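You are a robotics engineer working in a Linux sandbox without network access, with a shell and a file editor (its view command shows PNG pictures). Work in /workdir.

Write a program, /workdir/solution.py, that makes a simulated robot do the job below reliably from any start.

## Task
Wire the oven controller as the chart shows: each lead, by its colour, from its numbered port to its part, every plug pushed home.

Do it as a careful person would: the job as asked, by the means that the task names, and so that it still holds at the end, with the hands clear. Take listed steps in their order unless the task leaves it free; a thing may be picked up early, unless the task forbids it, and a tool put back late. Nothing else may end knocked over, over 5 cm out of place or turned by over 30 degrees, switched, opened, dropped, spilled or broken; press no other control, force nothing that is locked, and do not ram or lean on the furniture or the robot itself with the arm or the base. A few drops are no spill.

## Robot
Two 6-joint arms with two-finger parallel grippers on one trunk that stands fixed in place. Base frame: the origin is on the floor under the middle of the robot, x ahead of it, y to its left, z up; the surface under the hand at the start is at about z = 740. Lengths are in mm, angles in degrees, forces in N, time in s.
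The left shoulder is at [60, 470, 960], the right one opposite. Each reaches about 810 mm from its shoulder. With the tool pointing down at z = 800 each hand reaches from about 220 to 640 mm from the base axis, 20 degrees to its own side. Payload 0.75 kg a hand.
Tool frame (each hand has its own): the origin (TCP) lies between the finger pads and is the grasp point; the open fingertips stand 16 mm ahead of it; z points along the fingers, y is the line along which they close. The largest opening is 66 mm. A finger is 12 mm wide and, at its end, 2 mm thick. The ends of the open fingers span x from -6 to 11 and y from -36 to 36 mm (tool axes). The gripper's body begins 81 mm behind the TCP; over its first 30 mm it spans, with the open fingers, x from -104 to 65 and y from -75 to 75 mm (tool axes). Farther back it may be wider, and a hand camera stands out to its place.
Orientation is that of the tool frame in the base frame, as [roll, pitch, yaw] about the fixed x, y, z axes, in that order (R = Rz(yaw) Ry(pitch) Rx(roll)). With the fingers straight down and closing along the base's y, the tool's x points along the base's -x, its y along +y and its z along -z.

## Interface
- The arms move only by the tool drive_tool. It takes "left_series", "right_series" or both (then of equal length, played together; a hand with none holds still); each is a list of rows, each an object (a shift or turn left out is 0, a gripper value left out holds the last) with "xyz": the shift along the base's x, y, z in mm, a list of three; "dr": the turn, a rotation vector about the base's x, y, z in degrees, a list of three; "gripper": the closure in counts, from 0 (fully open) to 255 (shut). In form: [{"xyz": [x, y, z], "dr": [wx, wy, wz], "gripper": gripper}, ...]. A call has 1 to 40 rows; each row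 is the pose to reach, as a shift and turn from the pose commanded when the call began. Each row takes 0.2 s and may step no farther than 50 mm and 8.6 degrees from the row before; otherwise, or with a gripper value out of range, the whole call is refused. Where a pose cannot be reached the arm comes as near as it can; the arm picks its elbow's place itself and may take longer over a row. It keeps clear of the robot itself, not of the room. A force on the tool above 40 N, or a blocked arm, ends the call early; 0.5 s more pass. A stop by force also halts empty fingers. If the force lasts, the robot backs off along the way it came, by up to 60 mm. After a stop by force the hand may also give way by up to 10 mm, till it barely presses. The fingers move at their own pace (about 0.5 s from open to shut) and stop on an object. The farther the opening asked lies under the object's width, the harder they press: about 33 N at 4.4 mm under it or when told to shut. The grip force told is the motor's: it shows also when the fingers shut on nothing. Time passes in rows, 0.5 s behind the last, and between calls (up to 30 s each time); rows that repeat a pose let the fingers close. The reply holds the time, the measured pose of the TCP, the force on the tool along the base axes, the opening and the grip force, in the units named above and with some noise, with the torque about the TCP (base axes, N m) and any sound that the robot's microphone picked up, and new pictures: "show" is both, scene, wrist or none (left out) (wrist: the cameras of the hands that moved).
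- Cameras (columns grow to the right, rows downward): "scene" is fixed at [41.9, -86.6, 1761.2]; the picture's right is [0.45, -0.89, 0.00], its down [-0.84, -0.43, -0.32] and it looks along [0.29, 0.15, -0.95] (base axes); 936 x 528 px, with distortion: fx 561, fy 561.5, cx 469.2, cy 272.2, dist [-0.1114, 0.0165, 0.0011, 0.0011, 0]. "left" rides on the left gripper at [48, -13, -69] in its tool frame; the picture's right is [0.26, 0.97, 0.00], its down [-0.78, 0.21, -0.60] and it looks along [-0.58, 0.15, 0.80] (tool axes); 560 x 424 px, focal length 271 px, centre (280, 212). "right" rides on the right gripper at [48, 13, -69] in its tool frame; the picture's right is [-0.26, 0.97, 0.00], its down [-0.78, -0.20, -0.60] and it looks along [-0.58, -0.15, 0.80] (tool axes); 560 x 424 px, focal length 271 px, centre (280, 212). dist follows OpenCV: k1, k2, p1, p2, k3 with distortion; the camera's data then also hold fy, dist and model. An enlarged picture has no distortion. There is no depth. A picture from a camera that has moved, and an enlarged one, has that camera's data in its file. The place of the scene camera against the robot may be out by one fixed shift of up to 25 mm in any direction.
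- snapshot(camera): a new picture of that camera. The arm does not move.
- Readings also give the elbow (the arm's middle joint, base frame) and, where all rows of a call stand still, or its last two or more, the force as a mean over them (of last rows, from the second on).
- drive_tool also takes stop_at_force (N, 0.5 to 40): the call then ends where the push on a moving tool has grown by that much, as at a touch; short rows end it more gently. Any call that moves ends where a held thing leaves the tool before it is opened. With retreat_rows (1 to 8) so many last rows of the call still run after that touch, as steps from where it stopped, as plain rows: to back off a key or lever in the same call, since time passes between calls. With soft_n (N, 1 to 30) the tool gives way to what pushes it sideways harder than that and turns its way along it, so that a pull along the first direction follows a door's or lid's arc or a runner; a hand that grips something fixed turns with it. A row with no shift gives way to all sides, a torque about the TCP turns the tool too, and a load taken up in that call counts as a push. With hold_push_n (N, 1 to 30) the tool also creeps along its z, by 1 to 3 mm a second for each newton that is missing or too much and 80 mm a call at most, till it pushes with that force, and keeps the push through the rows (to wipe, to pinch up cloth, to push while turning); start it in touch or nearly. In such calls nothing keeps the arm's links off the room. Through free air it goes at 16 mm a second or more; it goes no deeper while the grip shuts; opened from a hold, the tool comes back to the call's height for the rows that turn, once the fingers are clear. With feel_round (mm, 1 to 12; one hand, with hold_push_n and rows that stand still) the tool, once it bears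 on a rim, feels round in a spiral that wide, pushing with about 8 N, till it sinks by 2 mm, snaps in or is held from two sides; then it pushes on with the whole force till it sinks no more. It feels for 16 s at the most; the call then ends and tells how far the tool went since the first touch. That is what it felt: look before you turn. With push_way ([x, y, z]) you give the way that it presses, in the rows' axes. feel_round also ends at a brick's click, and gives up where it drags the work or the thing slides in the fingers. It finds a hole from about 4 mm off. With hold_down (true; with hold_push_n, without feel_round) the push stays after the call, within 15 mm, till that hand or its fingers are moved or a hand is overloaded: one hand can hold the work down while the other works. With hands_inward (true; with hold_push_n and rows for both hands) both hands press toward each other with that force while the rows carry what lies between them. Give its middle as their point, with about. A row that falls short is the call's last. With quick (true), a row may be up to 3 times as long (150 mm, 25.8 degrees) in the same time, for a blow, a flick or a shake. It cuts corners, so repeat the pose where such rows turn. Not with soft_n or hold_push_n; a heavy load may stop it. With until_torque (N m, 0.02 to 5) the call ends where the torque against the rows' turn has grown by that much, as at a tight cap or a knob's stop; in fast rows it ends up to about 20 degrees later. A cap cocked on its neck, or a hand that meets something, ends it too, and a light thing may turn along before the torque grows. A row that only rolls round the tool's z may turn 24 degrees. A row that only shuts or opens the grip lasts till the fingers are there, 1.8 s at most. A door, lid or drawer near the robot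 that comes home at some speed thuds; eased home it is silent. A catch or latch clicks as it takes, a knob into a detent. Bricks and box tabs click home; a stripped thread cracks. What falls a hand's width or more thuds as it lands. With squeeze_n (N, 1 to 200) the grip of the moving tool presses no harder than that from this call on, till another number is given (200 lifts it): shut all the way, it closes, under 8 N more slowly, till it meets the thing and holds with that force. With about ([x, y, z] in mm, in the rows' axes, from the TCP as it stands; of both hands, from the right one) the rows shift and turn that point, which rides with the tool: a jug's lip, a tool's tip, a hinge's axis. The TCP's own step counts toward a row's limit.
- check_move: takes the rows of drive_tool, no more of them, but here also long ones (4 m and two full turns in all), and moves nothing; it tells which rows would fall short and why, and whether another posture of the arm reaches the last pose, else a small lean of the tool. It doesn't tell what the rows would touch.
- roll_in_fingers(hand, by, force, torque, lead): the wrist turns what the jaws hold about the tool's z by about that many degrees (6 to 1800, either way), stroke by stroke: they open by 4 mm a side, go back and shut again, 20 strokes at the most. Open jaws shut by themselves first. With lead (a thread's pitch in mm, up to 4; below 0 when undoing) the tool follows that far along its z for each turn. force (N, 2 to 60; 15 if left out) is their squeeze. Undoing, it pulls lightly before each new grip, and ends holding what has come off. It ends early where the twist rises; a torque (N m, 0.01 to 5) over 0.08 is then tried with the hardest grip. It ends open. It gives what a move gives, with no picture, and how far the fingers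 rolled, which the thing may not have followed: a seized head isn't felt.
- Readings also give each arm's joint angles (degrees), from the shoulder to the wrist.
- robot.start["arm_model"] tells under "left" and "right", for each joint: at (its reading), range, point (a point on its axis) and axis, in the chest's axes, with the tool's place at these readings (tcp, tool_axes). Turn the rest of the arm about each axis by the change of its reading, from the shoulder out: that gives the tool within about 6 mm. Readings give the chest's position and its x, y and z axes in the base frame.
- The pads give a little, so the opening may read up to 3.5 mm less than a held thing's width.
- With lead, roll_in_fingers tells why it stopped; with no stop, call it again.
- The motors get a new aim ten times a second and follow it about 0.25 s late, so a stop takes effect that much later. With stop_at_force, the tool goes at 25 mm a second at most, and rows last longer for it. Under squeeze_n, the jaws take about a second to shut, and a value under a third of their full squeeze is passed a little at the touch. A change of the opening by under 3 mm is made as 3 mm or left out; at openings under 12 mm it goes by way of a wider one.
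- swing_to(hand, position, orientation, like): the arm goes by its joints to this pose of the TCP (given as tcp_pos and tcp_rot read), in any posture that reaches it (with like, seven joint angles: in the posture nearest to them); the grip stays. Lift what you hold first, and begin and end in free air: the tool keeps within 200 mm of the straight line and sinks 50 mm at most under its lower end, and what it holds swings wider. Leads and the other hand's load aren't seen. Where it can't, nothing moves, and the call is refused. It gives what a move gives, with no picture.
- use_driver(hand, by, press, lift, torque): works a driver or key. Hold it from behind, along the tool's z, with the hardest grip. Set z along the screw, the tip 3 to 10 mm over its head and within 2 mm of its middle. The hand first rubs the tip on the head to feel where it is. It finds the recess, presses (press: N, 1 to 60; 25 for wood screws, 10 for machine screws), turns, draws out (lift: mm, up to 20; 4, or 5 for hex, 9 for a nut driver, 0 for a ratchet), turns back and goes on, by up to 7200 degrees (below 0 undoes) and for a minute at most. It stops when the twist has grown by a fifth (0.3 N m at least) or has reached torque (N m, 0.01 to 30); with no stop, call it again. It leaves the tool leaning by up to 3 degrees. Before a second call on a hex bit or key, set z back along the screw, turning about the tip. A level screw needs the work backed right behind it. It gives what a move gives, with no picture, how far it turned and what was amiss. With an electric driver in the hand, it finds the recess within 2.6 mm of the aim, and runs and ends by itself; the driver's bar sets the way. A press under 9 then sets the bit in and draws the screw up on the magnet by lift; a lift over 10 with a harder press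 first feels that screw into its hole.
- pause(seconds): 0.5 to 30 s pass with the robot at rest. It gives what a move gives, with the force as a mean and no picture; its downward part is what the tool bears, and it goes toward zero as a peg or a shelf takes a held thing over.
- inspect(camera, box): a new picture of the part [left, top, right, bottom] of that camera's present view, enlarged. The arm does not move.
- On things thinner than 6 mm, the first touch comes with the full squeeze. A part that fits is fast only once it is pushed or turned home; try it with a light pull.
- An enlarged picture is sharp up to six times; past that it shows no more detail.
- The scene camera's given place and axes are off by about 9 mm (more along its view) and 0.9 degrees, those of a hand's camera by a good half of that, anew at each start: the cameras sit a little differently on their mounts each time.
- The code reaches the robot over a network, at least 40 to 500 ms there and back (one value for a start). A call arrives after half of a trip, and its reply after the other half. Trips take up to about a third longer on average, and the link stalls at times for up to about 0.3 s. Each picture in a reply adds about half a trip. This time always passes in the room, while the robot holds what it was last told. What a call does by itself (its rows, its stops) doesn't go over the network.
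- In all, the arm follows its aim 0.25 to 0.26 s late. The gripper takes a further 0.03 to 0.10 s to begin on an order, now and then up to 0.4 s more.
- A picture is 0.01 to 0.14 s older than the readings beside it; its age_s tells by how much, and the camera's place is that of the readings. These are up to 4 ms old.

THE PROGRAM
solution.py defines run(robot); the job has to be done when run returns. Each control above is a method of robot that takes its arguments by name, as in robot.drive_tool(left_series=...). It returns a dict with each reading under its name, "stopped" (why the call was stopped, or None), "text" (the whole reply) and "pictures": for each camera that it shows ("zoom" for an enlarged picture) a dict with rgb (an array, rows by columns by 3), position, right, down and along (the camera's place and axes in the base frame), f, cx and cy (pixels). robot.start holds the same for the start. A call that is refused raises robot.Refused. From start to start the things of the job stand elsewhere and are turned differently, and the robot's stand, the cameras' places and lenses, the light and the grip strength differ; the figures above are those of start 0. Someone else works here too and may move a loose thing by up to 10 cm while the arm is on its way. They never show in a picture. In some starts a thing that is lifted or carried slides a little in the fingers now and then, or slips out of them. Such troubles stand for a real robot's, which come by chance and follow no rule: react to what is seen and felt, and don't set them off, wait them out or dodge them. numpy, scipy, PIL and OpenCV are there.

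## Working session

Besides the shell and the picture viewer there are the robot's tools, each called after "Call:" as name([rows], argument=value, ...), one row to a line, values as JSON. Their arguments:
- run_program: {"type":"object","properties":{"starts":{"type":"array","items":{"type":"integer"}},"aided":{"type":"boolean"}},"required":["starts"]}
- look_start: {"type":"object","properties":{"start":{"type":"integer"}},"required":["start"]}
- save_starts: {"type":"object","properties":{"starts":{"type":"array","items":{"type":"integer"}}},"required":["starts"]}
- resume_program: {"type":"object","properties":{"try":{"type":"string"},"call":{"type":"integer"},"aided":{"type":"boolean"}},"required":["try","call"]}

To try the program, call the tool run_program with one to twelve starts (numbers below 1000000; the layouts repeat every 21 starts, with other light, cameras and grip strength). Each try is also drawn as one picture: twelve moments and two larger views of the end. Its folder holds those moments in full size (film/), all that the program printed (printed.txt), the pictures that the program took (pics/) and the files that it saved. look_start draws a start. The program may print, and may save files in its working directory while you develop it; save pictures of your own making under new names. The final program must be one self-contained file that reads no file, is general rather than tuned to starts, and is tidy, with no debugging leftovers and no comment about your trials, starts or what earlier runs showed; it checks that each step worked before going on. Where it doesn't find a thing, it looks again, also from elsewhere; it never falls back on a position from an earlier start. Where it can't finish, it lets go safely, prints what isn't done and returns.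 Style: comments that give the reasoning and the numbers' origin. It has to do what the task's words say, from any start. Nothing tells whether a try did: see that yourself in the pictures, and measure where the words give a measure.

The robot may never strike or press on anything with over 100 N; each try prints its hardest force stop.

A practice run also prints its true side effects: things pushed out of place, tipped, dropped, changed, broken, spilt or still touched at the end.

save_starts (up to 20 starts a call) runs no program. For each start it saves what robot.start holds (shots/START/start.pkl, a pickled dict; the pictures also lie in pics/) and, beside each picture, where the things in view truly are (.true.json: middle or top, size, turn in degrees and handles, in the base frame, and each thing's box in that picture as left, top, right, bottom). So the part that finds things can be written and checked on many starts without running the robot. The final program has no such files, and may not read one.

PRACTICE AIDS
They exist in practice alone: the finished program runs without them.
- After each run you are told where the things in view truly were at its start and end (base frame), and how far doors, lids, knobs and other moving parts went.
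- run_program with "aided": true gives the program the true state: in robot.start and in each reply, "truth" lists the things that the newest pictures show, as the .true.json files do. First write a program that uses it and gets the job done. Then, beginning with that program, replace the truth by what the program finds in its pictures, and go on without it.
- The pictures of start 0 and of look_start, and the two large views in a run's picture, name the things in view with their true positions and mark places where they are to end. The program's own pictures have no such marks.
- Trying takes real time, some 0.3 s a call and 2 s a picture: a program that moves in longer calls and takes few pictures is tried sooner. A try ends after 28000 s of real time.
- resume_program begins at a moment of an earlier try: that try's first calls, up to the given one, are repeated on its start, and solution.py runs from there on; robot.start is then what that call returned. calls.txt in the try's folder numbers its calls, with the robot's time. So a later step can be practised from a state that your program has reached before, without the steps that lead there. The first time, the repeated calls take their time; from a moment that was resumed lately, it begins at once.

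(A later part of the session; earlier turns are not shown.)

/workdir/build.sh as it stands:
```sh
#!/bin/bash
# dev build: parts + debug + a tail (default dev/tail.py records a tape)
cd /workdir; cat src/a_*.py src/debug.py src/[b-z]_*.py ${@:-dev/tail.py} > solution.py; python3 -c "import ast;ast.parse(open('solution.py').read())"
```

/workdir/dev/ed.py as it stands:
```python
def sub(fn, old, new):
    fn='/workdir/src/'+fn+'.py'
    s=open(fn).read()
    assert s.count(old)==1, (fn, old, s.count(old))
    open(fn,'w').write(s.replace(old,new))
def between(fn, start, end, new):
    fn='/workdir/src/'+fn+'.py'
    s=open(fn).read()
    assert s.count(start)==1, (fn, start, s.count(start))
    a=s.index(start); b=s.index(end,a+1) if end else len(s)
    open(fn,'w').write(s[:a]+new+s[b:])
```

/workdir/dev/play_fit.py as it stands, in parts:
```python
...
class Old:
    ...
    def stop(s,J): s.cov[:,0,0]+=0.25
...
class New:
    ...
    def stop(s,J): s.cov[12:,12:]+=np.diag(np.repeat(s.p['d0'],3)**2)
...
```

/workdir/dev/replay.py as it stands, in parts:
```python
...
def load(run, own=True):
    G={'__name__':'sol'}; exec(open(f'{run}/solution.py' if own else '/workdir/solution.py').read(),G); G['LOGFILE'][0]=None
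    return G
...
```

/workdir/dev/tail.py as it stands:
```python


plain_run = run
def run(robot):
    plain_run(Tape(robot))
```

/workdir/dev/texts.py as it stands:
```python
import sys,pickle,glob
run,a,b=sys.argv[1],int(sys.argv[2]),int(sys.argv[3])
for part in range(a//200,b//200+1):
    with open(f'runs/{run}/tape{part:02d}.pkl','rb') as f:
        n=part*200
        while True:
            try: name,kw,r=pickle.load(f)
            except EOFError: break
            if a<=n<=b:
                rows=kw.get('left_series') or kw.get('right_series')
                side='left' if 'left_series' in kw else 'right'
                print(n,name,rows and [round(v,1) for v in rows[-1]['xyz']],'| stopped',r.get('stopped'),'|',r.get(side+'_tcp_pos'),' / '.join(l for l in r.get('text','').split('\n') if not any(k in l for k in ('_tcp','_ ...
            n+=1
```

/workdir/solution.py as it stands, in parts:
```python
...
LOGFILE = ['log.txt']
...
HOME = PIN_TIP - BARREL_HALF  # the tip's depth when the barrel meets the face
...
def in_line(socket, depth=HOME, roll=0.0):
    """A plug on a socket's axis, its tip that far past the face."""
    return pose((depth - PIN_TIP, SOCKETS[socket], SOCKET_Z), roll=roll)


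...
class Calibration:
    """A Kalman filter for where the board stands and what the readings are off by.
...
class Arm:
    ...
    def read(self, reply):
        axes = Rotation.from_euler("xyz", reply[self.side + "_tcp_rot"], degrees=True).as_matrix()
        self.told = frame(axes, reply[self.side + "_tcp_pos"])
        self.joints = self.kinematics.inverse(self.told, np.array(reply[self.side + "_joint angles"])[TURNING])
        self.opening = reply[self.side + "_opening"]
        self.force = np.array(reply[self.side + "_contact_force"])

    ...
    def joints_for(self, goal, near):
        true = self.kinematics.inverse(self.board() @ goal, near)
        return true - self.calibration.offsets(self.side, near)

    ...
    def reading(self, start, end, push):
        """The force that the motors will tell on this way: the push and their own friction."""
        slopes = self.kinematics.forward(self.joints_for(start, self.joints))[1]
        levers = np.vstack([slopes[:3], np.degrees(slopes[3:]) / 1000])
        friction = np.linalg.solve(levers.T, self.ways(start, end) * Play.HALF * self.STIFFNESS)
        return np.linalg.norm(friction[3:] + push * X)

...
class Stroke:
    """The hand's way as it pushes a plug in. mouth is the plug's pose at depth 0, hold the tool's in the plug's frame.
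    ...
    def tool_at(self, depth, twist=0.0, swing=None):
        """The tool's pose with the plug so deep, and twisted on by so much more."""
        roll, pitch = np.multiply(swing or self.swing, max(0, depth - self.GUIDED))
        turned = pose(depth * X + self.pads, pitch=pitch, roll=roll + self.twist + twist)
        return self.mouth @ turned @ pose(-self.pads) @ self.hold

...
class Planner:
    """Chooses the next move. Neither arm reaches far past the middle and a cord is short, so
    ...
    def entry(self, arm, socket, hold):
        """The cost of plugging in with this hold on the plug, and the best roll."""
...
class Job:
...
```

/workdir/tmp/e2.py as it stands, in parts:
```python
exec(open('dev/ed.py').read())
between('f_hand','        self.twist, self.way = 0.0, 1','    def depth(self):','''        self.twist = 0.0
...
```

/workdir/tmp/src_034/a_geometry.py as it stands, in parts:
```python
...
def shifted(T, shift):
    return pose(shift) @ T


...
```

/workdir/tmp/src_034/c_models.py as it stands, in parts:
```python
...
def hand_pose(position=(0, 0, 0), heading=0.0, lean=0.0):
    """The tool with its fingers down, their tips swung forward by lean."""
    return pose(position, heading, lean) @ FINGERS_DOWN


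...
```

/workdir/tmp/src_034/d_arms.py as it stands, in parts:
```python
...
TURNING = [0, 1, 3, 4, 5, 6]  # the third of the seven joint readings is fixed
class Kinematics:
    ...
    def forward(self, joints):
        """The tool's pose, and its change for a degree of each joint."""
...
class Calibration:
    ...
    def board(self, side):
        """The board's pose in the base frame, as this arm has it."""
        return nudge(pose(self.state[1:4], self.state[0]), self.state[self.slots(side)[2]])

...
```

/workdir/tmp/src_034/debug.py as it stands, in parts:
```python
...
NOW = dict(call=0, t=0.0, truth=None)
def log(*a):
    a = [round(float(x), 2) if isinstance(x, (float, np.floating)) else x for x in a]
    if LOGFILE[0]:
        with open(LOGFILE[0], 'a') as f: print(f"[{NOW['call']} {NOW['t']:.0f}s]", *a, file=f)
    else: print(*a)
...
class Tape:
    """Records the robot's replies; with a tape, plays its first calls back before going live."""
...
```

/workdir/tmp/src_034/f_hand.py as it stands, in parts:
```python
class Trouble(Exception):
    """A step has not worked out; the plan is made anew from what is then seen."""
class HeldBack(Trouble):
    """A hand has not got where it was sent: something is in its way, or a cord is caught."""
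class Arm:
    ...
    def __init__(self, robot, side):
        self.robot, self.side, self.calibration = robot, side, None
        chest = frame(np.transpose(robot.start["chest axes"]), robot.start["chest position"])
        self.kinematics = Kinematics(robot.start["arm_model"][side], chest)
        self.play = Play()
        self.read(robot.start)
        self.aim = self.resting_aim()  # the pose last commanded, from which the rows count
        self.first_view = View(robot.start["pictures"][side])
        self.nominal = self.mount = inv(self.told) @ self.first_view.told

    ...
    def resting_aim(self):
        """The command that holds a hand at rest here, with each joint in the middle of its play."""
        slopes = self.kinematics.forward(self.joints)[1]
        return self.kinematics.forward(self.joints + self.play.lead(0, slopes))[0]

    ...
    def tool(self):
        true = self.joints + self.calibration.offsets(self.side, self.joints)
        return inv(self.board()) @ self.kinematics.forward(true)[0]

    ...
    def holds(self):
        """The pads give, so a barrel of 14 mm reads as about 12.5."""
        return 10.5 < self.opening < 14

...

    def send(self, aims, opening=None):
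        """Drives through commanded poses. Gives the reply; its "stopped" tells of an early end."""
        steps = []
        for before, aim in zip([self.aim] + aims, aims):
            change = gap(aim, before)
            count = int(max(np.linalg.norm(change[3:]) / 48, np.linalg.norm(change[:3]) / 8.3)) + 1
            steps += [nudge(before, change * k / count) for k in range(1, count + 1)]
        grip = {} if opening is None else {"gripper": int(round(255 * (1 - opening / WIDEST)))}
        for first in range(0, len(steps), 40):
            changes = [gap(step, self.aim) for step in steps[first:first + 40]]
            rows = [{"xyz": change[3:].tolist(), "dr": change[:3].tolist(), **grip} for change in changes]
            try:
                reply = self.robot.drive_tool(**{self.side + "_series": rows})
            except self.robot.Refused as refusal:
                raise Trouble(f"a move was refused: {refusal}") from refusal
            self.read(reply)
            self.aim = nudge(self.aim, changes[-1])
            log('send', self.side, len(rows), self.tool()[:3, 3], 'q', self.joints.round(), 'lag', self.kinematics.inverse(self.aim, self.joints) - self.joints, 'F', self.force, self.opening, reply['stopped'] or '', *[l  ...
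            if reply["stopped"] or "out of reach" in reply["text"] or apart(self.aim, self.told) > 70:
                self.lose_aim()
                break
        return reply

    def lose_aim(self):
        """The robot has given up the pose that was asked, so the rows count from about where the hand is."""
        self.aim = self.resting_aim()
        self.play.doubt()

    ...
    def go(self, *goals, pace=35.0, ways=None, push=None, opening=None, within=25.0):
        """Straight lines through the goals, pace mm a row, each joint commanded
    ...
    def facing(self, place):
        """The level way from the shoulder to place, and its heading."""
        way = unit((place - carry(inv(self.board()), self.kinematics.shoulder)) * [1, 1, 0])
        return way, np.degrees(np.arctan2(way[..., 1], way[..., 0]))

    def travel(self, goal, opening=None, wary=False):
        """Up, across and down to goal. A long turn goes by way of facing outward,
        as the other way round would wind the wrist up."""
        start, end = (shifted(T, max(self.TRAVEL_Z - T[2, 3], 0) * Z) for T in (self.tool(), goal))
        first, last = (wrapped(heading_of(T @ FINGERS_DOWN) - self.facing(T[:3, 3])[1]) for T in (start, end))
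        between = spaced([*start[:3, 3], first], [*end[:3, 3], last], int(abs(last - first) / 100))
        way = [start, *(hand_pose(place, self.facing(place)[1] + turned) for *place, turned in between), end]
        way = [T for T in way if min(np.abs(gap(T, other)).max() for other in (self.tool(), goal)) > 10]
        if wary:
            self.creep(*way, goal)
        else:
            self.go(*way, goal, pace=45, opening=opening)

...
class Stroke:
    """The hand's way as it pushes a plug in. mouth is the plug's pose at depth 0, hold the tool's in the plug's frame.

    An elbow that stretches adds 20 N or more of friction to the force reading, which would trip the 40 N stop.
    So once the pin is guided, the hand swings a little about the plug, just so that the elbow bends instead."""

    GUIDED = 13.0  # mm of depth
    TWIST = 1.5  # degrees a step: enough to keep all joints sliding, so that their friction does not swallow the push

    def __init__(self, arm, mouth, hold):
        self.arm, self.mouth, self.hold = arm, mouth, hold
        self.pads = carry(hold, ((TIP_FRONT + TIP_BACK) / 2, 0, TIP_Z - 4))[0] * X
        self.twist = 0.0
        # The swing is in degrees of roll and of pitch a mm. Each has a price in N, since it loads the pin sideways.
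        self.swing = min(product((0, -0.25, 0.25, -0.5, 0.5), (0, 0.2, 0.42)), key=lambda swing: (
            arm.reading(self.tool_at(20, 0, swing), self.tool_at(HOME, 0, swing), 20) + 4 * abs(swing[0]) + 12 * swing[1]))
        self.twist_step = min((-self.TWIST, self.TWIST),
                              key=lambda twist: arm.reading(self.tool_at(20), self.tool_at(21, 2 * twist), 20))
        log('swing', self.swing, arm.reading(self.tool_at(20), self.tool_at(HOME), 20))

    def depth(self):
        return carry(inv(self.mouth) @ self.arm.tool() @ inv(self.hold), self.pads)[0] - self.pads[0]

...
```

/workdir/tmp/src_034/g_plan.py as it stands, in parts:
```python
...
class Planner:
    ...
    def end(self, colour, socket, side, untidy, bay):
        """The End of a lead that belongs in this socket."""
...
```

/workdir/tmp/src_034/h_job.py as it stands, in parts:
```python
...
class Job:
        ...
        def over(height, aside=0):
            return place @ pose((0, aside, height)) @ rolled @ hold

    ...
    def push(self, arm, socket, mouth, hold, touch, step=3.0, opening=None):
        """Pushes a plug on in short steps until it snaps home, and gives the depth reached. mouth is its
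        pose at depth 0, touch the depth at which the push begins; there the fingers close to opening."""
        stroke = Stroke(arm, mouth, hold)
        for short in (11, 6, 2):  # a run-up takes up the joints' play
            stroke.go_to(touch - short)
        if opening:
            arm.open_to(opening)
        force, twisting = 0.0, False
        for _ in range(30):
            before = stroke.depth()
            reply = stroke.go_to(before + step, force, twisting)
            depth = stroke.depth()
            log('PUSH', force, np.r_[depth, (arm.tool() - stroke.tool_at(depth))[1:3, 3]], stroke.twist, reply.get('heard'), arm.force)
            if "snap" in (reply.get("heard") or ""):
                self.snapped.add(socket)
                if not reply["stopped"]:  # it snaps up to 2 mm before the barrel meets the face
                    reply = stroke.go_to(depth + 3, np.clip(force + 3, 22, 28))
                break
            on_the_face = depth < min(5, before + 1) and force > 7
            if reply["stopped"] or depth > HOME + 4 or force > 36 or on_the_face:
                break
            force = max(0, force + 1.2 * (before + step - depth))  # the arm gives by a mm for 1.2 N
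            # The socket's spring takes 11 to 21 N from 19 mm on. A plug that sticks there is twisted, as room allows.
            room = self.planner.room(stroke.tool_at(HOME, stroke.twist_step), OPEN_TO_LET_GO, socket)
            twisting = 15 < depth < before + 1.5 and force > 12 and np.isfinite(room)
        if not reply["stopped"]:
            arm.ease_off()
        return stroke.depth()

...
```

```bash
cd /workdir && cat > dev/t60.py <<'EOF'
import pickle,sys
exec(open('solution.py').read()); LOGFILE[0]='/dev/null'
class R:
    def __init__(s,n): s.start=pickle.load(open(f'shots/{n}/start.pkl','rb'))
job=Job(R(0))
for bx,by in ((495,20),(495,120),(545,20),(545,120)):
    c=Calibration((bx,by,740),0)
    for a in job.arms: a.calibration=c
    pl=Planner.__new__(Planner); pl.wired={}
    print(bx,by)
    for s,arm in (('ALARME',1),('FAISCA',1),('GAS',1),('SONDA',0),('FONTE',0),('port 1',0)):
        arm=job.arms[arm]
        for lean in (25,15):
            hold=Planner.hold((lean,0)); cost,roll=pl.entry(arm,s,hold)
            if not np.isfinite(cost): continue
            arm.joints=arm.joints_for(in_line(s,0,roll)@hold,np.array([30,25,110,0,25,30.]))
            st=Stroke(arm,in_line(s,0,roll),hold)
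            out=[]
            for sw in product((0,-.25,.25,-.5,.5),(0,.2,.42)):
                out.append((round(arm.reading(st.tool_at(20,0,sw),st.tool_at(HOME,0,sw),20)),round(arm.joints_for(st.tool_at(HOME+4,0,sw),arm.joints)[4]),sw))
            ch=[o for o in out if o[2]==st.swing][0]
            ok=sorted((o for o in out if o[1]>=10),key=lambda o:o[0]+4*abs(o[2][0])+12*o[2][1])[:2]
            print(f'  {s:7} lean {lean} cost {cost:.1f} roll {roll} bend {arm.joints[4]:.0f} none {out[0][:2]} chosen',ch,'safe',*ok)
EOF
python3 dev/t60.py
```

```text
495 20
  ALARME  lean 25 cost 0.6 roll -14 bend 27 none (43, 28) chosen (14, 14, (0.5, 0.2)) safe (14, 14, (0.5, 0.2)) (14, 12, (0.5, 0.42))
  ALARME  lean 15 cost 0.5 roll 0 bend 25 none (44, 28) chosen (23, 16, (0, 0.42)) safe (23, 16, (0, 0.42)) (24, 19, (0.5, 0.2))
  FAISCA  lean 25 cost 0.2 roll -7 bend 29 none (43, 30) chosen (16, 15, (0.5, 0.2)) safe (16, 15, (0.5, 0.2)) (21, 19, (0.5, 0))
  FAISCA  lean 15 cost 0.5 roll 0 bend 31 none (44, 34) chosen (16, 20, (0.5, 0.2)) safe (16, 20, (0.5, 0.2)) (15, 18, (0.25, 0.42))
  GAS     lean 25 cost 0.0 roll 0 bend 32 none (44, 33) chosen (14, 22, (0.25, 0.42)) safe (14, 22, (0.25, 0.42)) (21, 21, (0.5, 0))
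  GAS     lean 15 cost 0.5 roll 0 bend 40 none (46, 43) chosen (20, 32, (0.5, 0)) safe (20, 32, (0.5, 0)) (20, 33, (0.25, 0.2))
  SONDA   lean 25 cost 0.0 roll 0 bend 28 none (44, 30) chosen (16, 18, (-0.5, 0)) safe (16, 18, (-0.5, 0)) (18, 14, (-0.5, 0.2))
  SONDA   lean 15 cost 0.5 roll 0 bend 37 none (45, 40) chosen (14, 30, (-0.5, 0)) safe (14, 30, (-0.5, 0)) (19, 30, (-0.25, 0.2))
  FONTE   lean 25 cost 0.2 roll 7 bend 24 none (43, 25) chosen (12, 9, (-0.5, 0.42)) safe (15, 10, (-0.5, 0.2)) (24, 16, (-0.25, 0.2))
  FONTE   lean 15 cost 0.5 roll 0 bend 27 none (44, 30) chosen (15, 15, (-0.25, 0.42)) safe (15, 15, (-0.25, 0.42)) (15, 12, (-0.5, 0.42))
  port 1  lean 25 cost 0.0 roll 0 bend 41 none (47, 43) chosen (20, 38, (0, 0.42)) safe (20, 38, (0, 0.42)) (24, 29, (-0.5, 0))
  port 1  lean 15 cost 1.0 roll -7 bend 40 none (48, 44) chosen (23, 32, (-0.5, 0)) safe (23, 32, (-0.5, 0)) (20, 35, (0, 0.42))
495 120
  ALARME  lean 25 cost 0.2 roll -7 bend 29 none (43, 30) chosen (18, 19, (0.5, 0)) safe (18, 19, (0.5, 0)) (17, 15, (0.5, 0.2))
  ALARME  lean 15 cost 0.5 roll 0 bend 31 none (44, 34) chosen (16, 20, (0.5, 0.2)) safe (16, 20, (0.5, 0.2)) (15, 18, (0.25, 0.42))
  FAISCA  lean 25 cost 0.0 roll 0 bend 31 none (44, 33) chosen (15, 22, (0.25, 0.42)) safe (15, 22, (0.25, 0.42)) (21, 20, (0.5, 0))
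  FAISCA  lean 15 cost 0.5 roll 0 bend 40 none (46, 43) chosen (20, 32, (0.5, 0)) safe (20, 32, (0.5, 0)) (20, 32, (0.25, 0.2))
  GAS     lean 25 cost 0.2 roll 7 bend 35 none (47, 37) chosen (17, 27, (0.25, 0.2)) safe (17, 27, (0.25, 0.2)) (20, 32, (0, 0.42))
  GAS     lean 15 cost 1.1 roll 7 bend 43 none (51, 47) chosen (20, 38, (0, 0.42)) safe (20, 38, (0, 0.42)) (25, 34, (0.5, 0))
  SONDA   lean 25 cost 0.2 roll 7 bend 26 none (43, 27) chosen (15, 12, (-0.5, 0.2)) safe (15, 12, (-0.5, 0.2)) (15, 11, (-0.5, 0.42))
  SONDA   lean 15 cost 0.5 roll 0 bend 29 none (44, 32) chosen (14, 16, (-0.25, 0.42)) safe (14, 16, (-0.25, 0.42)) (16, 12, (-0.5, 0.42))
  FONTE   lean 25 cost 0.8 roll 14 bend 22 none (44, 23) chosen (24, 26, (0.25, 0.42)) safe (25, 20, (0, 0.42)) (24, 26, (0.25, 0.42))
  FONTE   lean 15 cost 0.7 roll 0 bend 23 none (44, 26) chosen (24, 13, (0, 0.42)) safe (24, 13, (0, 0.42)) (24, 12, (-0.25, 0.42))
  port 1  lean 25 cost 0.0 roll 0 bend 29 none (44, 30) chosen (19, 18, (-0.5, 0)) safe (19, 18, (-0.5, 0)) (18, 15, (-0.5, 0.2))
  port 1  lean 15 cost 0.8 roll 0 bend 38 none (45, 41) chosen (14, 31, (-0.5, 0)) safe (14, 31, (-0.5, 0)) (19, 30, (-0.25, 0.2))
545 20
  ALARME  lean 25 cost 0.4 roll -7 bend 22 none (45, 24) chosen (22, 17, (0, 0.42)) safe (22, 17, (0, 0.42)) (22, 23, (-0.25, 0.42))
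  ALARME  lean 15 cost 0.5 roll 0 bend 30 none (46, 34) chosen (9, 18, (0.5, 0.42)) safe (9, 18, (0.5, 0.42)) (13, 18, (0.25, 0.42))
  FAISCA  lean 25 cost 0.1 roll 0 bend 23 none (45, 26) chosen (21, 18, (0, 0.42)) safe (21, 18, (0, 0.42)) (24, 16, (0.25, 0.2))
  FAISCA  lean 15 cost 0.5 roll 0 bend 35 none (47, 39) chosen (15, 26, (0.5, 0.2)) safe (15, 26, (0.5, 0.2)) (14, 23, (0.25, 0.42))
  GAS     lean 25 cost 0.0 roll 0 bend 34 none (47, 37) chosen (20, 25, (0.5, 0)) safe (20, 25, (0.5, 0)) (21, 27, (0.25, 0.2))
  GAS     lean 15 cost 0.6 roll 0 bend 45 none (50, 49) chosen (19, 39, (0.5, 0)) safe (19, 39, (0.5, 0)) (18, 38, (0, 0.42))
  SONDA   lean 25 cost 0.0 roll 0 bend 31 none (46, 34) chosen (14, 20, (-0.25, 0.42)) safe (14, 20, (-0.25, 0.42)) (19, 17, (-0.5, 0.2))
  SONDA   lean 15 cost 0.5 roll 0 bend 42 none (49, 46) chosen (10, 35, (0, 0.42)) safe (10, 35, (0, 0.42)) (19, 35, (-0.25, 0.2))
  FONTE   lean 25 cost 0.2 roll 7 bend 26 none (45, 28) chosen (13, 9, (-0.5, 0.42)) safe (20, 14, (-0.5, 0.2)) (22, 19, (-0.25, 0.2))
  FONTE   lean 15 cost 0.5 roll 0 bend 32 none (46, 36) chosen (14, 20, (-0.25, 0.42)) safe (14, 20, (-0.25, 0.42)) (14, 18, (-0.5, 0.42))
  port 1  lean 25 cost 0.3 roll -7 bend 35 none (50, 38) chosen (21, 27, (-0.25, 0.2)) safe (21, 27, (-0.25, 0.2)) (20, 31, (0, 0.42))
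  port 1  lean 15 cost 1.9 roll -14 bend 38 none (52, 42) chosen (15, 31, (0, 0.42)) safe (15, 31, (0, 0.42)) (20, 31, (-0.25, 0.2))
545 120
  ALARME  lean 25 cost 0.1 roll 0 bend 24 none (45, 26) chosen (14, 6, (0.5, 0.42)) safe (22, 17, (0.25, 0.2)) (21, 19, (0, 0.42))
  ALARME  lean 15 cost 0.5 roll 0 bend 36 none (47, 39) chosen (16, 26, (0.5, 0.2)) safe (16, 26, (0.5, 0.2)) (15, 23, (0.25, 0.42))
  FAISCA  lean 25 cost 0.0 roll 0 bend 34 none (47, 36) chosen (16, 25, (0.5, 0)) safe (16, 25, (0.5, 0)) (21, 26, (0.25, 0.2))
  FAISCA  lean 15 cost 0.6 roll 0 bend 44 none (50, 48) chosen (14, 38, (0.5, 0)) safe (14, 38, (0.5, 0)) (16, 38, (0, 0.42))
  GAS     lean 25 cost 0.8 roll 7 bend 38 none (53, 42) chosen (19, 34, (0, 0.42)) safe (19, 34, (0, 0.42)) (22, 31, (0.25, 0.2))
  GAS     lean 15 cost 2.2 roll 14 bend 40 none (55, 45) chosen (12, 34, (0, 0.42)) safe (12, 34, (0, 0.42)) (21, 35, (0.5, 0))
  SONDA   lean 25 cost 0.2 roll 7 bend 28 none (45, 31) chosen (17, 16, (-0.5, 0.2)) safe (17, 16, (-0.5, 0.2)) (15, 11, (-0.5, 0.42))
  SONDA   lean 15 cost 0.5 roll 0 bend 34 none (46, 37) chosen (15, 21, (-0.25, 0.42)) safe (15, 21, (-0.25, 0.42)) (15, 18, (-0.5, 0.42))
  FONTE   lean 25 cost 0.7 roll 14 bend 24 none (45, 26) chosen (8, 7, (-0.5, 0.42)) safe (23, 19, (0, 0.42)) (22, 25, (0.25, 0.42))
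  FONTE   lean 15 cost 0.5 roll 0 bend 28 none (45, 32) chosen (22, 19, (0, 0.42)) safe (22, 19, (0, 0.42)) (22, 21, (0.25, 0.42))
  port 1  lean 25 cost 0.0 roll 0 bend 31 none (47, 34) chosen (17, 20, (-0.25, 0.42)) safe (17, 20, (-0.25, 0.42)) (19, 18, (-0.5, 0.2))
  port 1  lean 15 cost 0.8 roll 0 bend 42 none (49, 46) chosen (11, 35, (0, 0.42)) safe (11, 35, (0, 0.42)) (19, 36, (-0.25, 0.2))
```

```bash
cd /workdir && cat > tmp/e3.py <<'EOF'
exec(open('dev/ed.py').read())
between('f_hand','        # The swing is in degrees of roll','        self.twist_step = min(','''        self.swing = min(product((0, -0.25, 0.25, -0.5, 0.5), (0, 0.2, 0.42)), key=self.price)  # roll and pitch, degrees a mm
''')
sub('f_hand','''    def depth(self):
''','''    def bend(self, twist, swing=None):
        """The wrist's bend at the stroke's end. Near zero the wrist would flip over."""
        return self.arm.joints_for(self.tool_at(self.END, twist, swing), self.arm.joints)[4]

    def price(self, swing):
        """The force reading with this swing, and a surcharge in N: any swing loads the pin sideways."""
        reading = self.arm.reading(self.tool_at(20, 0, swing), self.tool_at(HOME, 0, swing), 20)
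        return reading + 4 * abs(swing[0]) + 12 * swing[1] + 5 * max(0, 13 - self.bend(0, swing))

    def depth(self):
''')
sub('f_hand','''    GUIDED = 13.0  # mm of depth
''','''    GUIDED, END = 13.0, HOME + 4  # depths; the hand goes past home if the plug slides in the fingers
''')
sub('h_job','depth > HOME + 4 or','depth > stroke.END or')
sub('h_job','''force > 12 and np.isfinite(room)
''','''force > 12 and np.isfinite(room) and stroke.bend(stroke.twist_step) > 10
''')
sub('f_hand','''        self.aim = self.resting_aim()  # the pose last commanded, from which the rows count
''','''        self.first_posture = robot.start[side + "_joint angles"]
        self.aim = self.resting_aim()  # the pose last commanded, from which the rows count
''')
sub('f_hand','''    def travel(self, goal, opening=None, wary=False):
        """Up, across and down to goal. A long turn goes by way of facing outward,
        as the other way round would wind the wrist up."""
''','''    def unwind(self):
        """No straight line brings back a wrist that has flipped over or run up against a stop.
        The hand then rises into free air and goes by its joints to the posture that it began in."""
        twist, bend, roll = self.joints[3:]
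        if self.holds() or bend > 0 and abs(twist) < 110 and abs(roll) < 170:
            return
        x, y, z = self.tool()[:3, 3]
        place = np.array([-170, y, 280])  # clear of the board and of the trunk
        self.go(shifted(self.tool(), 80 * Z), shifted(self.tool(), place - (x, y, z)), push=0)
        goal = self.board() @ hand_pose(place, self.facing(place)[1])
        angles = Rotation.from_matrix(goal[:3, :3]).as_euler("xyz", degrees=True)
        self.order(self.robot.swing_to, hand=self.side, position=goal[:3, 3].tolist(),
                   orientation=angles.tolist(), like=list(self.first_posture))
        log('UNWIND', self.side, self.tool()[:3, 3], self.joints.round())
        self.lose_aim()

    def travel(self, goal, opening=None, wary=False):
        """Up, across and down to goal. A long turn goes by way of facing outward,
        as the other way round would wind the wrist up."""
        self.unwind()
''')
sub('f_hand','''            try:
                reply = self.robot.drive_tool(**{self.side + "_series": rows})
            except self.robot.Refused as refusal:
                raise Trouble(f"a move was refused: {refusal}") from refusal
            self.read(reply)
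''','''            reply = self.order(self.robot.drive_tool, **{self.side + "_series": rows})
''')
sub('f_hand','''    def send(self, aims, opening=None):
''','''    def order(self, control, **arguments):
        try:
            reply = control(**arguments)
        except self.robot.Refused as refusal:
            raise Trouble(f"a move was refused: {refusal}") from refusal
        self.read(reply)
        return reply

    def send(self, aims, opening=None):
''')
EOF
python3 tmp/e3.py && cat > tmp/tail_r.py <<'EOF'


def run(robot):
    tape = Tape(robot, '/workdir/runs/034_start154/tape.pkl', 529)
    old = Stroke.price, Stroke.bend
    Stroke.bend = lambda self, *a: 99 if NOW['call'] < 529 else old[1](self, *a)
    plain_run(tape)
EOF
./build.sh dev/tail.py tmp/tail_r.py; sed -n 527,532p runs/034_start154/calls.txt | cut -c1-120
```

```text
527 676.9 s drive_tool
528 677.8 s drive_tool
529 679.2 s drive_tool
530 680.5 s drive_tool
531 681.8 s drive_tool
532 683.2 s drive_tool
```

Call:
resume_program(try="034_start154", call=529)

```text
start 154: the program ran to its end; ended at 1447 s after 575 calls; force stops 3, the hardest at 49 N; side effects: none; picture: runs/035_start154/film.png
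truly, at the start (base frame, mm): red lead middle [317.0, 230.0, 743.0]; red plug middle [413.0, 319.0, 747.0], turned -58.0 degrees; red plug middle [440.0, 275.0, 747.0], turned -58.0 degrees; white lead middle [299.0, 86.0, 744.0]; white plug middle [402.0, 170.0, 747.0], turned -62.0 degrees; white plug middle [426.0, 124.0, 747.0], turned -61.0 degrees; blue lead middle [264.0, 104.0, 744.0]; blue plug middle [390.0, 57.0, 747.0], turned -121.0 degrees; blue plug middle [357.0, 19.0, 747.0], turned -121.0 degrees; yellow lead middle [322.0, -140.0, 743.0]; yellow plug middle [451.0, -169.0, 747.0], turned -114.0 degrees; yellow plug middle [430.0, -216.0, 747.0], turned -114.0 degrees; green lead middle [293.0, -333.0, 743.0]; green plug middle [414.0, -285.0, 747.0], turned -80.0 degrees; green plug middle [423.0, -336.0, 747.0], turned -80.0 degrees
truly, at the end (base frame, mm): red lead middle [383.0, -127.0, 756.0]; red plug middle [491.0, 20.0, 780.0], turned -90.0 degrees; red plug middle [491.0, -280.0, 780.0], turned -90.0 degrees; white lead middle [384.0, -217.0, 760.0]; white plug middle [491.0, -375.0, 780.0], turned 90.0 degrees; white plug middle [491.0, -60.0, 780.0], turned 90.0 degrees; blue lead middle [380.0, -38.0, 757.0]; blue plug middle [491.0, 100.0, 780.0], turned 90.0 degrees; yellow lead middle [368.0, 92.0, 756.0]; yellow plug middle [491.0, 205.0, 780.0], turned -90.0 degrees; yellow plug middle [491.0, -20.0, 780.0], turned -90.0 degrees; green lead middle [376.0, 192.0, 758.0]; green plug middle [491.0, 330.0, 780.0], turned -90.0 degrees; green plug middle [491.0, 60.0, 780.0], turned -90.0 degrees
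Trying again: the right hand was held back
All ten plugs are home.
```

```bash
cd /workdir && n=$(grep -n "UNWIND" runs/035_start154/log.txt | head -1 | cut -d: -f1); sed -n "$((n-8)),$((n+14))p" runs/035_start154/log.txt | cut -c1-200; cat dev/seats.py; python3 dev/seats.py 034 | cut -c1-250
```

```text
[527 677s] send right 2 [ -11.88 -301.89   48.21] q [ 24.  25. 123. -66.  -7.  93.] lag [-1.76 -1.07 -1.19 -9.05  1.08  7.65] F [-2.1 -1.1  4.2] 12.5 stopped in row 2 (right hand): the force on the to
[527 677s]    miss [ 1.09  0.26 -1.55  1.63  1.68 -2.86]
[527 677s] PUSH 23.49 [36.92  1.85 -2.77] 6.0 None [-2.1 -1.1  4.2]
[528 678s] send right 1 [ -12.38 -302.29   48.31] q [ 24.  25. 123. -69.  -7.  96.] lag [ 0.35 -0.33 -0.47  4.95  0.23 -4.71] F [-1.   0.8 -0.4] 22.4 
[529 679s] send right 3 [ -21.91 -308.23   84.48] q [  24.   18.  124. -146.   -9.  173.] lag [ 0.47 -2.1  -0.33 -0.77  0.42  1.11] F [-0.6  2.2 -6.3] 22.4 
[529 679s]    miss [-0.3   0.79  0.02  0.29 -0.38 -5.34]
[530 705s] send right 10 [ -19.07 -309.12   94.26] q [  23.   16.  124. -149.  -11.  175.] lag [ 17.57 -44.2    6.95 -42.73 -37.61  54.73] F [ 5.8  3.6 -7.8] 22.4 
[530 705s]    miss [   0.36   -0.46    0.1   150.93   -0.89 -185.74]
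[531 707s] UNWIND right [ -13.67 -304.36  102.07] [  25.   16.  126. -133.   -4.  162.]
[532 708s] send right 12 [ -13.87 -308.09  100.84] q [  24.   16.  126. -141.   -4.  170.] lag [  4.     4.12 -17.94 -41.95 -52.29  12.94] F [ 3.7  3.6 -5.4] 65.5 
[532 708s]    miss [ 25.63 -28.81 -31.54  59.78   1.56  -4.16]
[532 708s] TROUBLE the right hand was held back
[532 708s] order ('yellow', 'green', 'white') {} []
[532 708s] MOVE yellow [-137.57 -432.81   17.28] right (0, 0) [-192. -252.    0.] 16.73 None 
[533 709s] send right 10 [ -11.9  -309.67  110.86] q [  24.   14.  126. -145.   -5.  174.] lag [ 20.14 -43.78   8.41 -54.93 -39.08  67.12] F [ 0.7  3.1 -6.3] 65.5 
[533 709s]    miss [   0.23   -0.78    0.3   158.1    -1.58 -169.14]
[534 713s] UNWIND right [-180.13 -312.52  269.72] [ 36.  -6. 107.  -1.  81.   1.]
[535 714s] send right 4 [-222.39 -281.89  206.8 ] q [ 47.  -8. 122.  -3.  63.   2.] lag [ 0.37  2.77  0.18 -0.87 -1.37  1.44] F [2.6 1.1 5.2] 65.5 
[535 714s]    miss [ 0.51 -0.11  0.43 -2.5  -1.21  6.8 ]
[536 714s] picture right 271
[536 714s] locate right [ 0.05 -0.04 -0.    0.09  0.17  0.28] 504 0.94 True 1
[536 714s]   blob blue [ -17.45 -173.4   163.15] 1.0 [ 6.84 -2.26 -0.55 16.33  1.22] 44 0.5
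[536 714s]   blob yellow [-135.39 -433.13   16.84] 1.7 [-1.82  0.72 -0.81 -0.81 -2.06] 91 0.88
import re,glob,sys,collections
first=[];allv=[]
for run in sorted(glob.glob('runs/02[0-9]_*')+glob.glob('runs/01[56]_*')):
    if '021' in run: continue
    if len(sys.argv)>1 and sys.argv[1] not in run: continue
    snap=None; hist=collections.defaultdict(list)
    for l in open(run+'/log.txt'):
        if 'swing' in l: snap=False
        if 'PUSH' in l and 'snap' in l: snap=True
        m=re.search(r'seat (.*) (\S+)$',l)
        if m and m[2]!='None':
            hist[m[1]].append(('' if snap is None else 'S' if snap else 'n')+m[2]); snap=None
    for k,h in hist.items():
        allv.append(h)
        if any(x[0]=='n' for x in h) or max(float(x.lstrip('Sn')) for x in h)>1.3: print(run[5:],k,*h)
import numpy as np
v=np.array([float(x.lstrip('S')) for h in allv for x in h if not any(y[0]=='n' for y in h)]); print(len(allv),len(v),np.percentile(v,[0,1,10,50,90,99,100]))Traceback (most recent call last):
  File "/workdir/dev/seats.py", line 17, in <module>
    v=np.array([float(x.lstrip('S')) for h in allv for x in h if not any(y[0]=='n' for y in h)]); print(len(allv),len(v),np.percentile(v,[0,1,10,50,90,99,100]))
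                                                                                                                         ~~~~~~~~~~~~~^^^^^^^^^^^^^^^^^^^^^^^^^
    return _quantile_unchecked(
        a, q, axis, out, overwrite_input, method, keepdims, weights)
    return _ureduce(a,
                    func=_quantile_ureduce_func,
    ...<5 lines>...
                    overwrite_input=overwrite_input,
                    method=method)
    r = func(a, **kwargs)
    result = _quantile(arr,
                       quantiles=q,
    ...<2 lines>...
                       out=out,
                       weights=wgt)
    slices_having_nans = np.isnan(arr[-1, ...])
                                  ~~~^^^^^^^^^
IndexError: index -1 is out of bounds for axis 0 with size 0
```

```bash
cd /workdir && python3 dev/texts.py 035_start154 530 534 | cut -c1-700; sed -i "s#sorted(glob.glob('runs/02\[0-9\]_\*')+glob.glob('runs/01\[56\]_\*'))#sorted(glob.glob('runs/0[2-9][0-9]_*'))#; s#    if '021' in run: continue#    if not glob.glob(run+'/log.txt'): continue#" dev/seats.py; python3 dev/seats.py 034_
```

```text
530 drive_tool [-147.6, -20.1, 175.2] | stopped None | [452.0, -282.2, 828.4] right hand out of reach, approached as far as the arm can: row 1 (row 1: joint 6 at its end (1 is at the shoulder); short by 11.0 mm and 2.0 degrees) / right joints allow a turn about the tool's z of: [0.0, -350.0] / stops so far: 1, the hardest at 44 N
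531 swing_to None | stopped stopped (right hand): the force on the tool passed its limit at 49 N (the readings are from after the stop); the commanded pose is now the measured one | [458.3, -273.7, 836.7] stops so far: 2, the hardest at 49 N / stopped (right hand): the force on the tool passed its limit at 49 N (the readings are from after the stop); the commanded pose is now the measured one
532 drive_tool [-60.4, -25.6, -0.3] | stopped None | [457.8, -278.9, 834.9] right hand out of reach, approached as far as the arm can: row 1 (row 1: joint 6 at its end (1 is at the shoulder); short by 17.0 mm and 2.0 degrees) / right joints allow a turn about the tool's z of: [10.0, -360.0] / stops so far: 2, the hardest at 49 N
533 drive_tool [-150.5, -18.9, 174.5] | stopped None | [459.8, -281.1, 844.5] right hand out of reach, approached as far as the arm can: row 1 (row 1: joint 6 at its end (1 is at the shoulder); short by 25.0 mm and 2.0 degrees) / right joints allow a turn about the tool's z of: [10.0, -360.0] / stops so far: 2, the hardest at 49 N
534 swing_to None | stopped None | [315.3, -288.2, 1008.1] stops so far: 2, the hardest at 49 N
034_start147 ALARME n2.12 S-0.09 0.04
034_start147 FAISCA n1.3 S-0.42 -0.21
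034_start148 FAISCA n2.01 S0.47 -0.36
034_start148 SONDA n3.17 S-0.71 -0.46
034_start149 port 3 n3.17 S-0.41 0.3
034_start152 port 3 n5.71 n5.46 n5.26 S-0.16 -0.28
034_start152 FAISCA n1.37 S-0.9 -0.62
034_start152 port 4 n6.07 S-0.26 -0.05
034_start155 port 5 S0.12 2.31 n0.41
034_start155 FONTE n1.49 S-0.26 -0.12
034_start156 FONTE S0.86 0.93 n-0.36
034_start157 SONDA n4.48 S-0.44 -0.53
034_start158 FAISCA n1.89 S-0.31 -0.39
113 197 [-1.09   -0.8944 -0.534  -0.15    0.204   0.412   0.47  ]
```

```bash
cd /workdir && cat > tmp/e4.py <<'EOF'
exec(open('dev/ed.py').read())
between('f_hand','    def unwind(self):','    def travel(self','''    def unwind(self):
        """No straight line brings back a wrist that has flipped over or run up against a stop.
        Shoulder and elbow then lift the hand into free air, where it swings to the posture that it began in."""
        twist, bend, roll = self.joints[3:]
        if self.holds() or bend > 0 and abs(twist) < 110 and abs(roll) < 170:
            return
        place = np.array([-170, self.tool()[1, 3], 280])  # clear of the board and of the trunk
        goal = hand_pose(place, self.facing(place)[1])
        eased = self.joints * [1, 1, 1, 0.9, 1, 0.85]  # off the stops
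        raised = np.r_[self.joints_for(goal, np.take(self.first_posture, TURNING))[:3], eased[3:]]
        self.send([self.kinematics.forward(joints)[0] for joints in np.linspace(eased, raised, 15)])
        log('RAISED', self.side, self.tool()[:3, 3], self.joints.round())
        if self.tool()[2, 3] < 220:
            raise HeldBack(f"the {self.side} hand does not rise")
        goal = self.board() @ goal
        self.order(self.robot.swing_to, hand=self.side, position=goal[:3, 3].tolist(), like=list(self.first_posture),
                   orientation=Rotation.from_matrix(goal[:3, :3]).as_euler("xyz", degrees=True).tolist())
        log('UNWIND', self.side, self.tool()[:3, 3], self.joints.round())
        self.lose_aim()

''')
EOF
python3 tmp/e4.py && cat >> tmp/tail_r.py <<'EOF'

plain_advance = Job.advance
def short_advance(self, *a):
    if NOW['call'] > 535: raise SystemExit
    plain_advance(self, *a)
Job.advance = short_advance
run2 = run
def run(robot):
    with suppress(SystemExit): run2(robot)
EOF
./build.sh dev/tail.py tmp/tail_r.py
```

```text
(no output)
```

Call:
resume_program(try="034_start154", call=529)

```text
start 154: the program ran to its end; ended at 743 s after 29 calls; force stops 0; side effects: none; picture: runs/036_start154/film.png
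truly, at the start (base frame, mm): red lead middle [317.0, 230.0, 743.0]; red plug middle [413.0, 319.0, 747.0], turned -58.0 degrees; red plug middle [440.0, 275.0, 747.0], turned -58.0 degrees; white lead middle [299.0, 86.0, 744.0]; white plug middle [402.0, 170.0, 747.0], turned -62.0 degrees; white plug middle [426.0, 124.0, 747.0], turned -61.0 degrees; blue lead middle [264.0, 104.0, 744.0]; blue plug middle [390.0, 57.0, 747.0], turned -121.0 degrees; blue plug middle [357.0, 19.0, 747.0], turned -121.0 degrees; yellow lead middle [322.0, -140.0, 743.0]; yellow plug middle [451.0, -169.0, 747.0], turned -114.0 degrees; yellow plug middle [430.0, -216.0, 747.0], turned -114.0 degrees; green lead middle [293.0, -333.0, 743.0]; green plug middle [414.0, -285.0, 747.0], turned -80.0 degrees; green plug middle [423.0, -336.0, 747.0], turned -80.0 degrees
truly, at the end (base frame, mm): red lead middle [382.0, -126.0, 757.0]; red plug middle [491.0, 20.0, 780.0], turned -90.0 degrees; red plug middle [491.0, -280.0, 780.0], turned -90.0 degrees; white lead middle [256.0, 432.0, 745.0]; white plug middle [392.0, 387.0, 747.0], turned 87.0 degrees; white plug middle [384.0, 493.0, 747.0], turned 102.0 degrees; blue lead middle [379.0, -38.0, 758.0]; blue plug middle [491.0, 100.0, 780.0], turned 90.0 degrees; yellow lead middle [251.0, -477.0, 744.0]; yellow plug middle [366.0, -410.0, 747.0], turned -73.0 degrees; yellow plug middle [392.0, -493.0, 747.0], turned -89.0 degrees; green lead middle [263.0, -564.0, 743.0]; green plug middle [391.0, -544.0, 747.0], turned -90.0 degrees; green plug middle [389.0, -593.0, 747.0], turned -90.0 degrees
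```

```bash
cd /workdir && n=$(grep -n "RAISED" runs/036_start154/log.txt | head -1 | cut -d: -f1); sed -n "$((n-3)),$((n+70))p" runs/036_start154/log.txt | grep -v "blob\|miss\|barrel\|picture" | cut -c1-200 | head -40
```

```text
[529 679s] send right 3 [ -21.91 -308.23   84.48] q [  24.   18.  124. -146.   -9.  173.] lag [ 0.47 -2.1  -0.33 -0.77  0.42  1.11] F [-0.6  2.2 -6.3] 22.4 
[530 709s] send right 16 [ -17.59 -179.74  412.92] q [  36.   -6.  108. -131.  -10.  147.] lag [ 0.55 -1.74 -0.87 -0.78  0.73  0.77] F [ 1.1  0.9 -3.8] 22.4 
[530 709s] RAISED right [ -17.59 -179.74  412.92] [  36.   -6.  108. -131.  -10.  147.]
[531 712s] UNWIND right [-180.82 -311.66  269.79] [ 36.  -6. 107.  -1.  81.   1.]
[532 714s] send right 7 [ -76.12 -309.58  113.48] q [ 28.  17. 109.  -3.  50.   2.] lag [ 0.12  2.81 -1.34 -0.92  0.45  1.45] F [1.6 2.1 5.5] 66.0 
[533 714s] locate right [ 0.    0.04  0.01 -0.19 -0.12  0.15] 211 0.97 True 1
[533 714s] plugs w[-121.  471.   12.] w[-113.  368.   -3.] y[-138. -433.   17.] y[-112. -514.    0.] g[-113. -564.   -1.] g[-115. -613.   -2.]
[533 714s] seat FAISCA 4.3
[534 717s] send right 9 [ -53.32 -301.1    80.95] q [ 33.  19. 117. -23.  28.  50.] lag [-0.28  3.07 -1.87  1.42  0.37 -0.81] F [2.  0.6 5.1] 21.6 
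[535 717s] locate right [ 0.03  0.01 -0.01 -0.15  0.09 -0.28] 87 0.94 True 1
[536 718s] send right 2 [ -53.66 -299.78   52.48] q [ 33.  23. 118. -25.  23.  53.] lag [-0.54  3.28 -2.5   2.37  0.81 -1.89] F [0.9 2.6 5.9] 21.6 
[536 718s] swing (0, 0.42) 22.87
[537 719s] send right 2 [ -54.03 -300.41   49.24] q [ 32.  23. 117. -25.  23.  52.] lag [-0.37  3.18 -2.87  1.55  0.6  -1.17] F [-8.  -3.8  4.6] 21.6 
[538 720s] send right 2 [ -45.42 -299.7    50.61] q [ 32.  24. 117. -29.  21.  57.] lag [-0.14  3.07 -2.41  2.1   0.83 -1.48] F [2.  1.3 3.7] 21.6 
[539 721s] send right 2 [ -40.05 -298.87   51.06] q [ 33.  24. 117. -34.  20.  61.] lag [-0.17  2.85 -2.06  2.22  0.64 -1.6 ] F [1.2 0.7 4.9] 21.6 
[540 722s] send right 1 [ -41.3  -299.12   49.3 ] q [ 33.  24. 117. -34.  20.  61.] lag [-0.2   2.66 -2.11  1.98  0.6  -1.46] F [-2.6 -2.8  2.9] 7.5 
[541 723s] send right 2 [ -40.83 -299.2    48.82] q [ 33.  24. 118. -37.  19.  64.] lag [-0.39  2.62 -2.26  1.51  0.25 -1.04] F [-3.3  0.9  6.6] 7.8 
[541 723s] PUSH 0.0 [23.06  0.8  -2.83] 0.0 None [-3.3  0.9  6.6]
[542 724s] send right 2 [ -40.33 -299.45   47.34] q [ 33.  24. 118. -39.  19.  66.] lag [-0.82  2.22 -2.51  2.39  0.07 -2.22] F [-12.7  -1.8   8.2] 7.8 
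[542 724s] PUSH 4.0 [23.63  0.55 -4.3 ] 0.0 None [-12.7  -1.8   8.2]
[543 725s] send right 2 [ -40.07 -299.6    47.35] q [ 33.  24. 118. -39.  19.  66.] lag [-1.11  2.1  -2.74  1.88 -0.17 -1.91] F [-15.7  -1.8   6.6] 7.8 
[543 725s] PUSH 8.12 [23.92  0.4  -4.29] 0.0 None [-15.7  -1.8   6.6]
[544 726s] send right 2 [ -39.03 -299.92   47.46] q [ 32.  24. 119. -38.  17.  66.] lag [-1.77 -0.09 -2.76  2.29 -0.64 -3.16] F [-9.8  8.  -0.6] 8.1 
[544 726s] PUSH 12.57 [24.99  0.39 -4.16] 1.5 None [-9.8  8.  -0.6]
[545 727s] send right 2 [ -34.37 -300.5    48.17] q [ 32.  24. 119. -38.  15.  66.] lag [-1.81 -0.41 -2.54  3.38 -0.69 -4.06] F [-10.9   6.2  -0.6] 8.1  heard: snap
[545 727s] PUSH 16.09 [29.84  0.12 -3.37] 3.0 snap [-10.9   6.2  -0.6]
[546 728s] send right 2 [ -34.26 -300.91   47.56] q [ 32.  24. 120. -43.  14.  72.] lag [-2.11  1.52 -3.25  2.23 -1.03 -3.71] F [-30.   2.  16.] 8.1 
[547 729s] send right 2 [ -35.26 -299.96   47.01] q [ 32.  24. 119. -42.  15.  70.] lag [-0.39  1.82 -2.57  2.66  0.5  -2.13] F [-11.4  -4.6   1.1] 8.3 
[548 730s] send right 1 [ -32.1 -299.9   48.7] q [ 32.  24. 119. -43.  14.  71.] lag [-0.23  1.84 -2.32  3.53  0.68 -2.83] F [-6.8 -3.4  0. ] 22.1 
[549 731s] send right 3 [ -38.19 -298.84   91.91] q [ 32.  17. 119. -32.  21.  60.] lag [-0.24  0.69 -1.92  1.23  0.21 -0.53] F [ 0.2 -0.8 -7.9] 22.1 
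[550 734s] send right 10 [ -71.58 -309.91  104.55] q [ 27.  20. 107.  -1.  51.   1.] lag [ 0.38  2.79 -1.42 -0.83  0.24  1.48] F [ 0.4 -0.2  4.9] 66.0 
[551 734s] locate right [-0.03  0.03  0.01 -0.06 -0.14  0.11] 192 0.94 True 1
[551 734s] plugs w[-121.  471.   12.] w[-113.  368.   -3.] y[-138. -433.   17.] y[-112. -514.    0.] g[-113. -564.   -1.] g[-115. -613.   -2.]
[551 734s] seat FAISCA -0.25
[552 737s] send right 11 [-153.34 -595.61  199.17] q [-20.  -8. 123.  -3.  62.   3.] lag [ 0.51  1.55 -1.12 -0.95 -0.57  1.82] F [ 1.   0.9 -8.4] 66.0 
[553 737s] locate right [-0.13  0.02 -0.04 -0.09 -0.53 -0.04] 12 1.0 False 1
[553 737s] plugs y[-112. -513.    1.] g[-113. -563.   -0.] g[-115. -612.   -0.] w[-121.  471.   12.] w[-113.  368.   -3.] y[-138. -433.   17.]
[554 739s] send right 7 [-174.85 -441.81  200.81] q [ 12. -14. 129.  -2.  63.   2.] lag [ 0.63  2.23  0.08 -0.84 -1.5   1.5 ] F [ 0.3 -1.1 -0.9] 66.0 
[555 739s] locate right [-0.03 -0.02 -0.03  0.07 -0.12  0.06] 154 0.94 True 1
```

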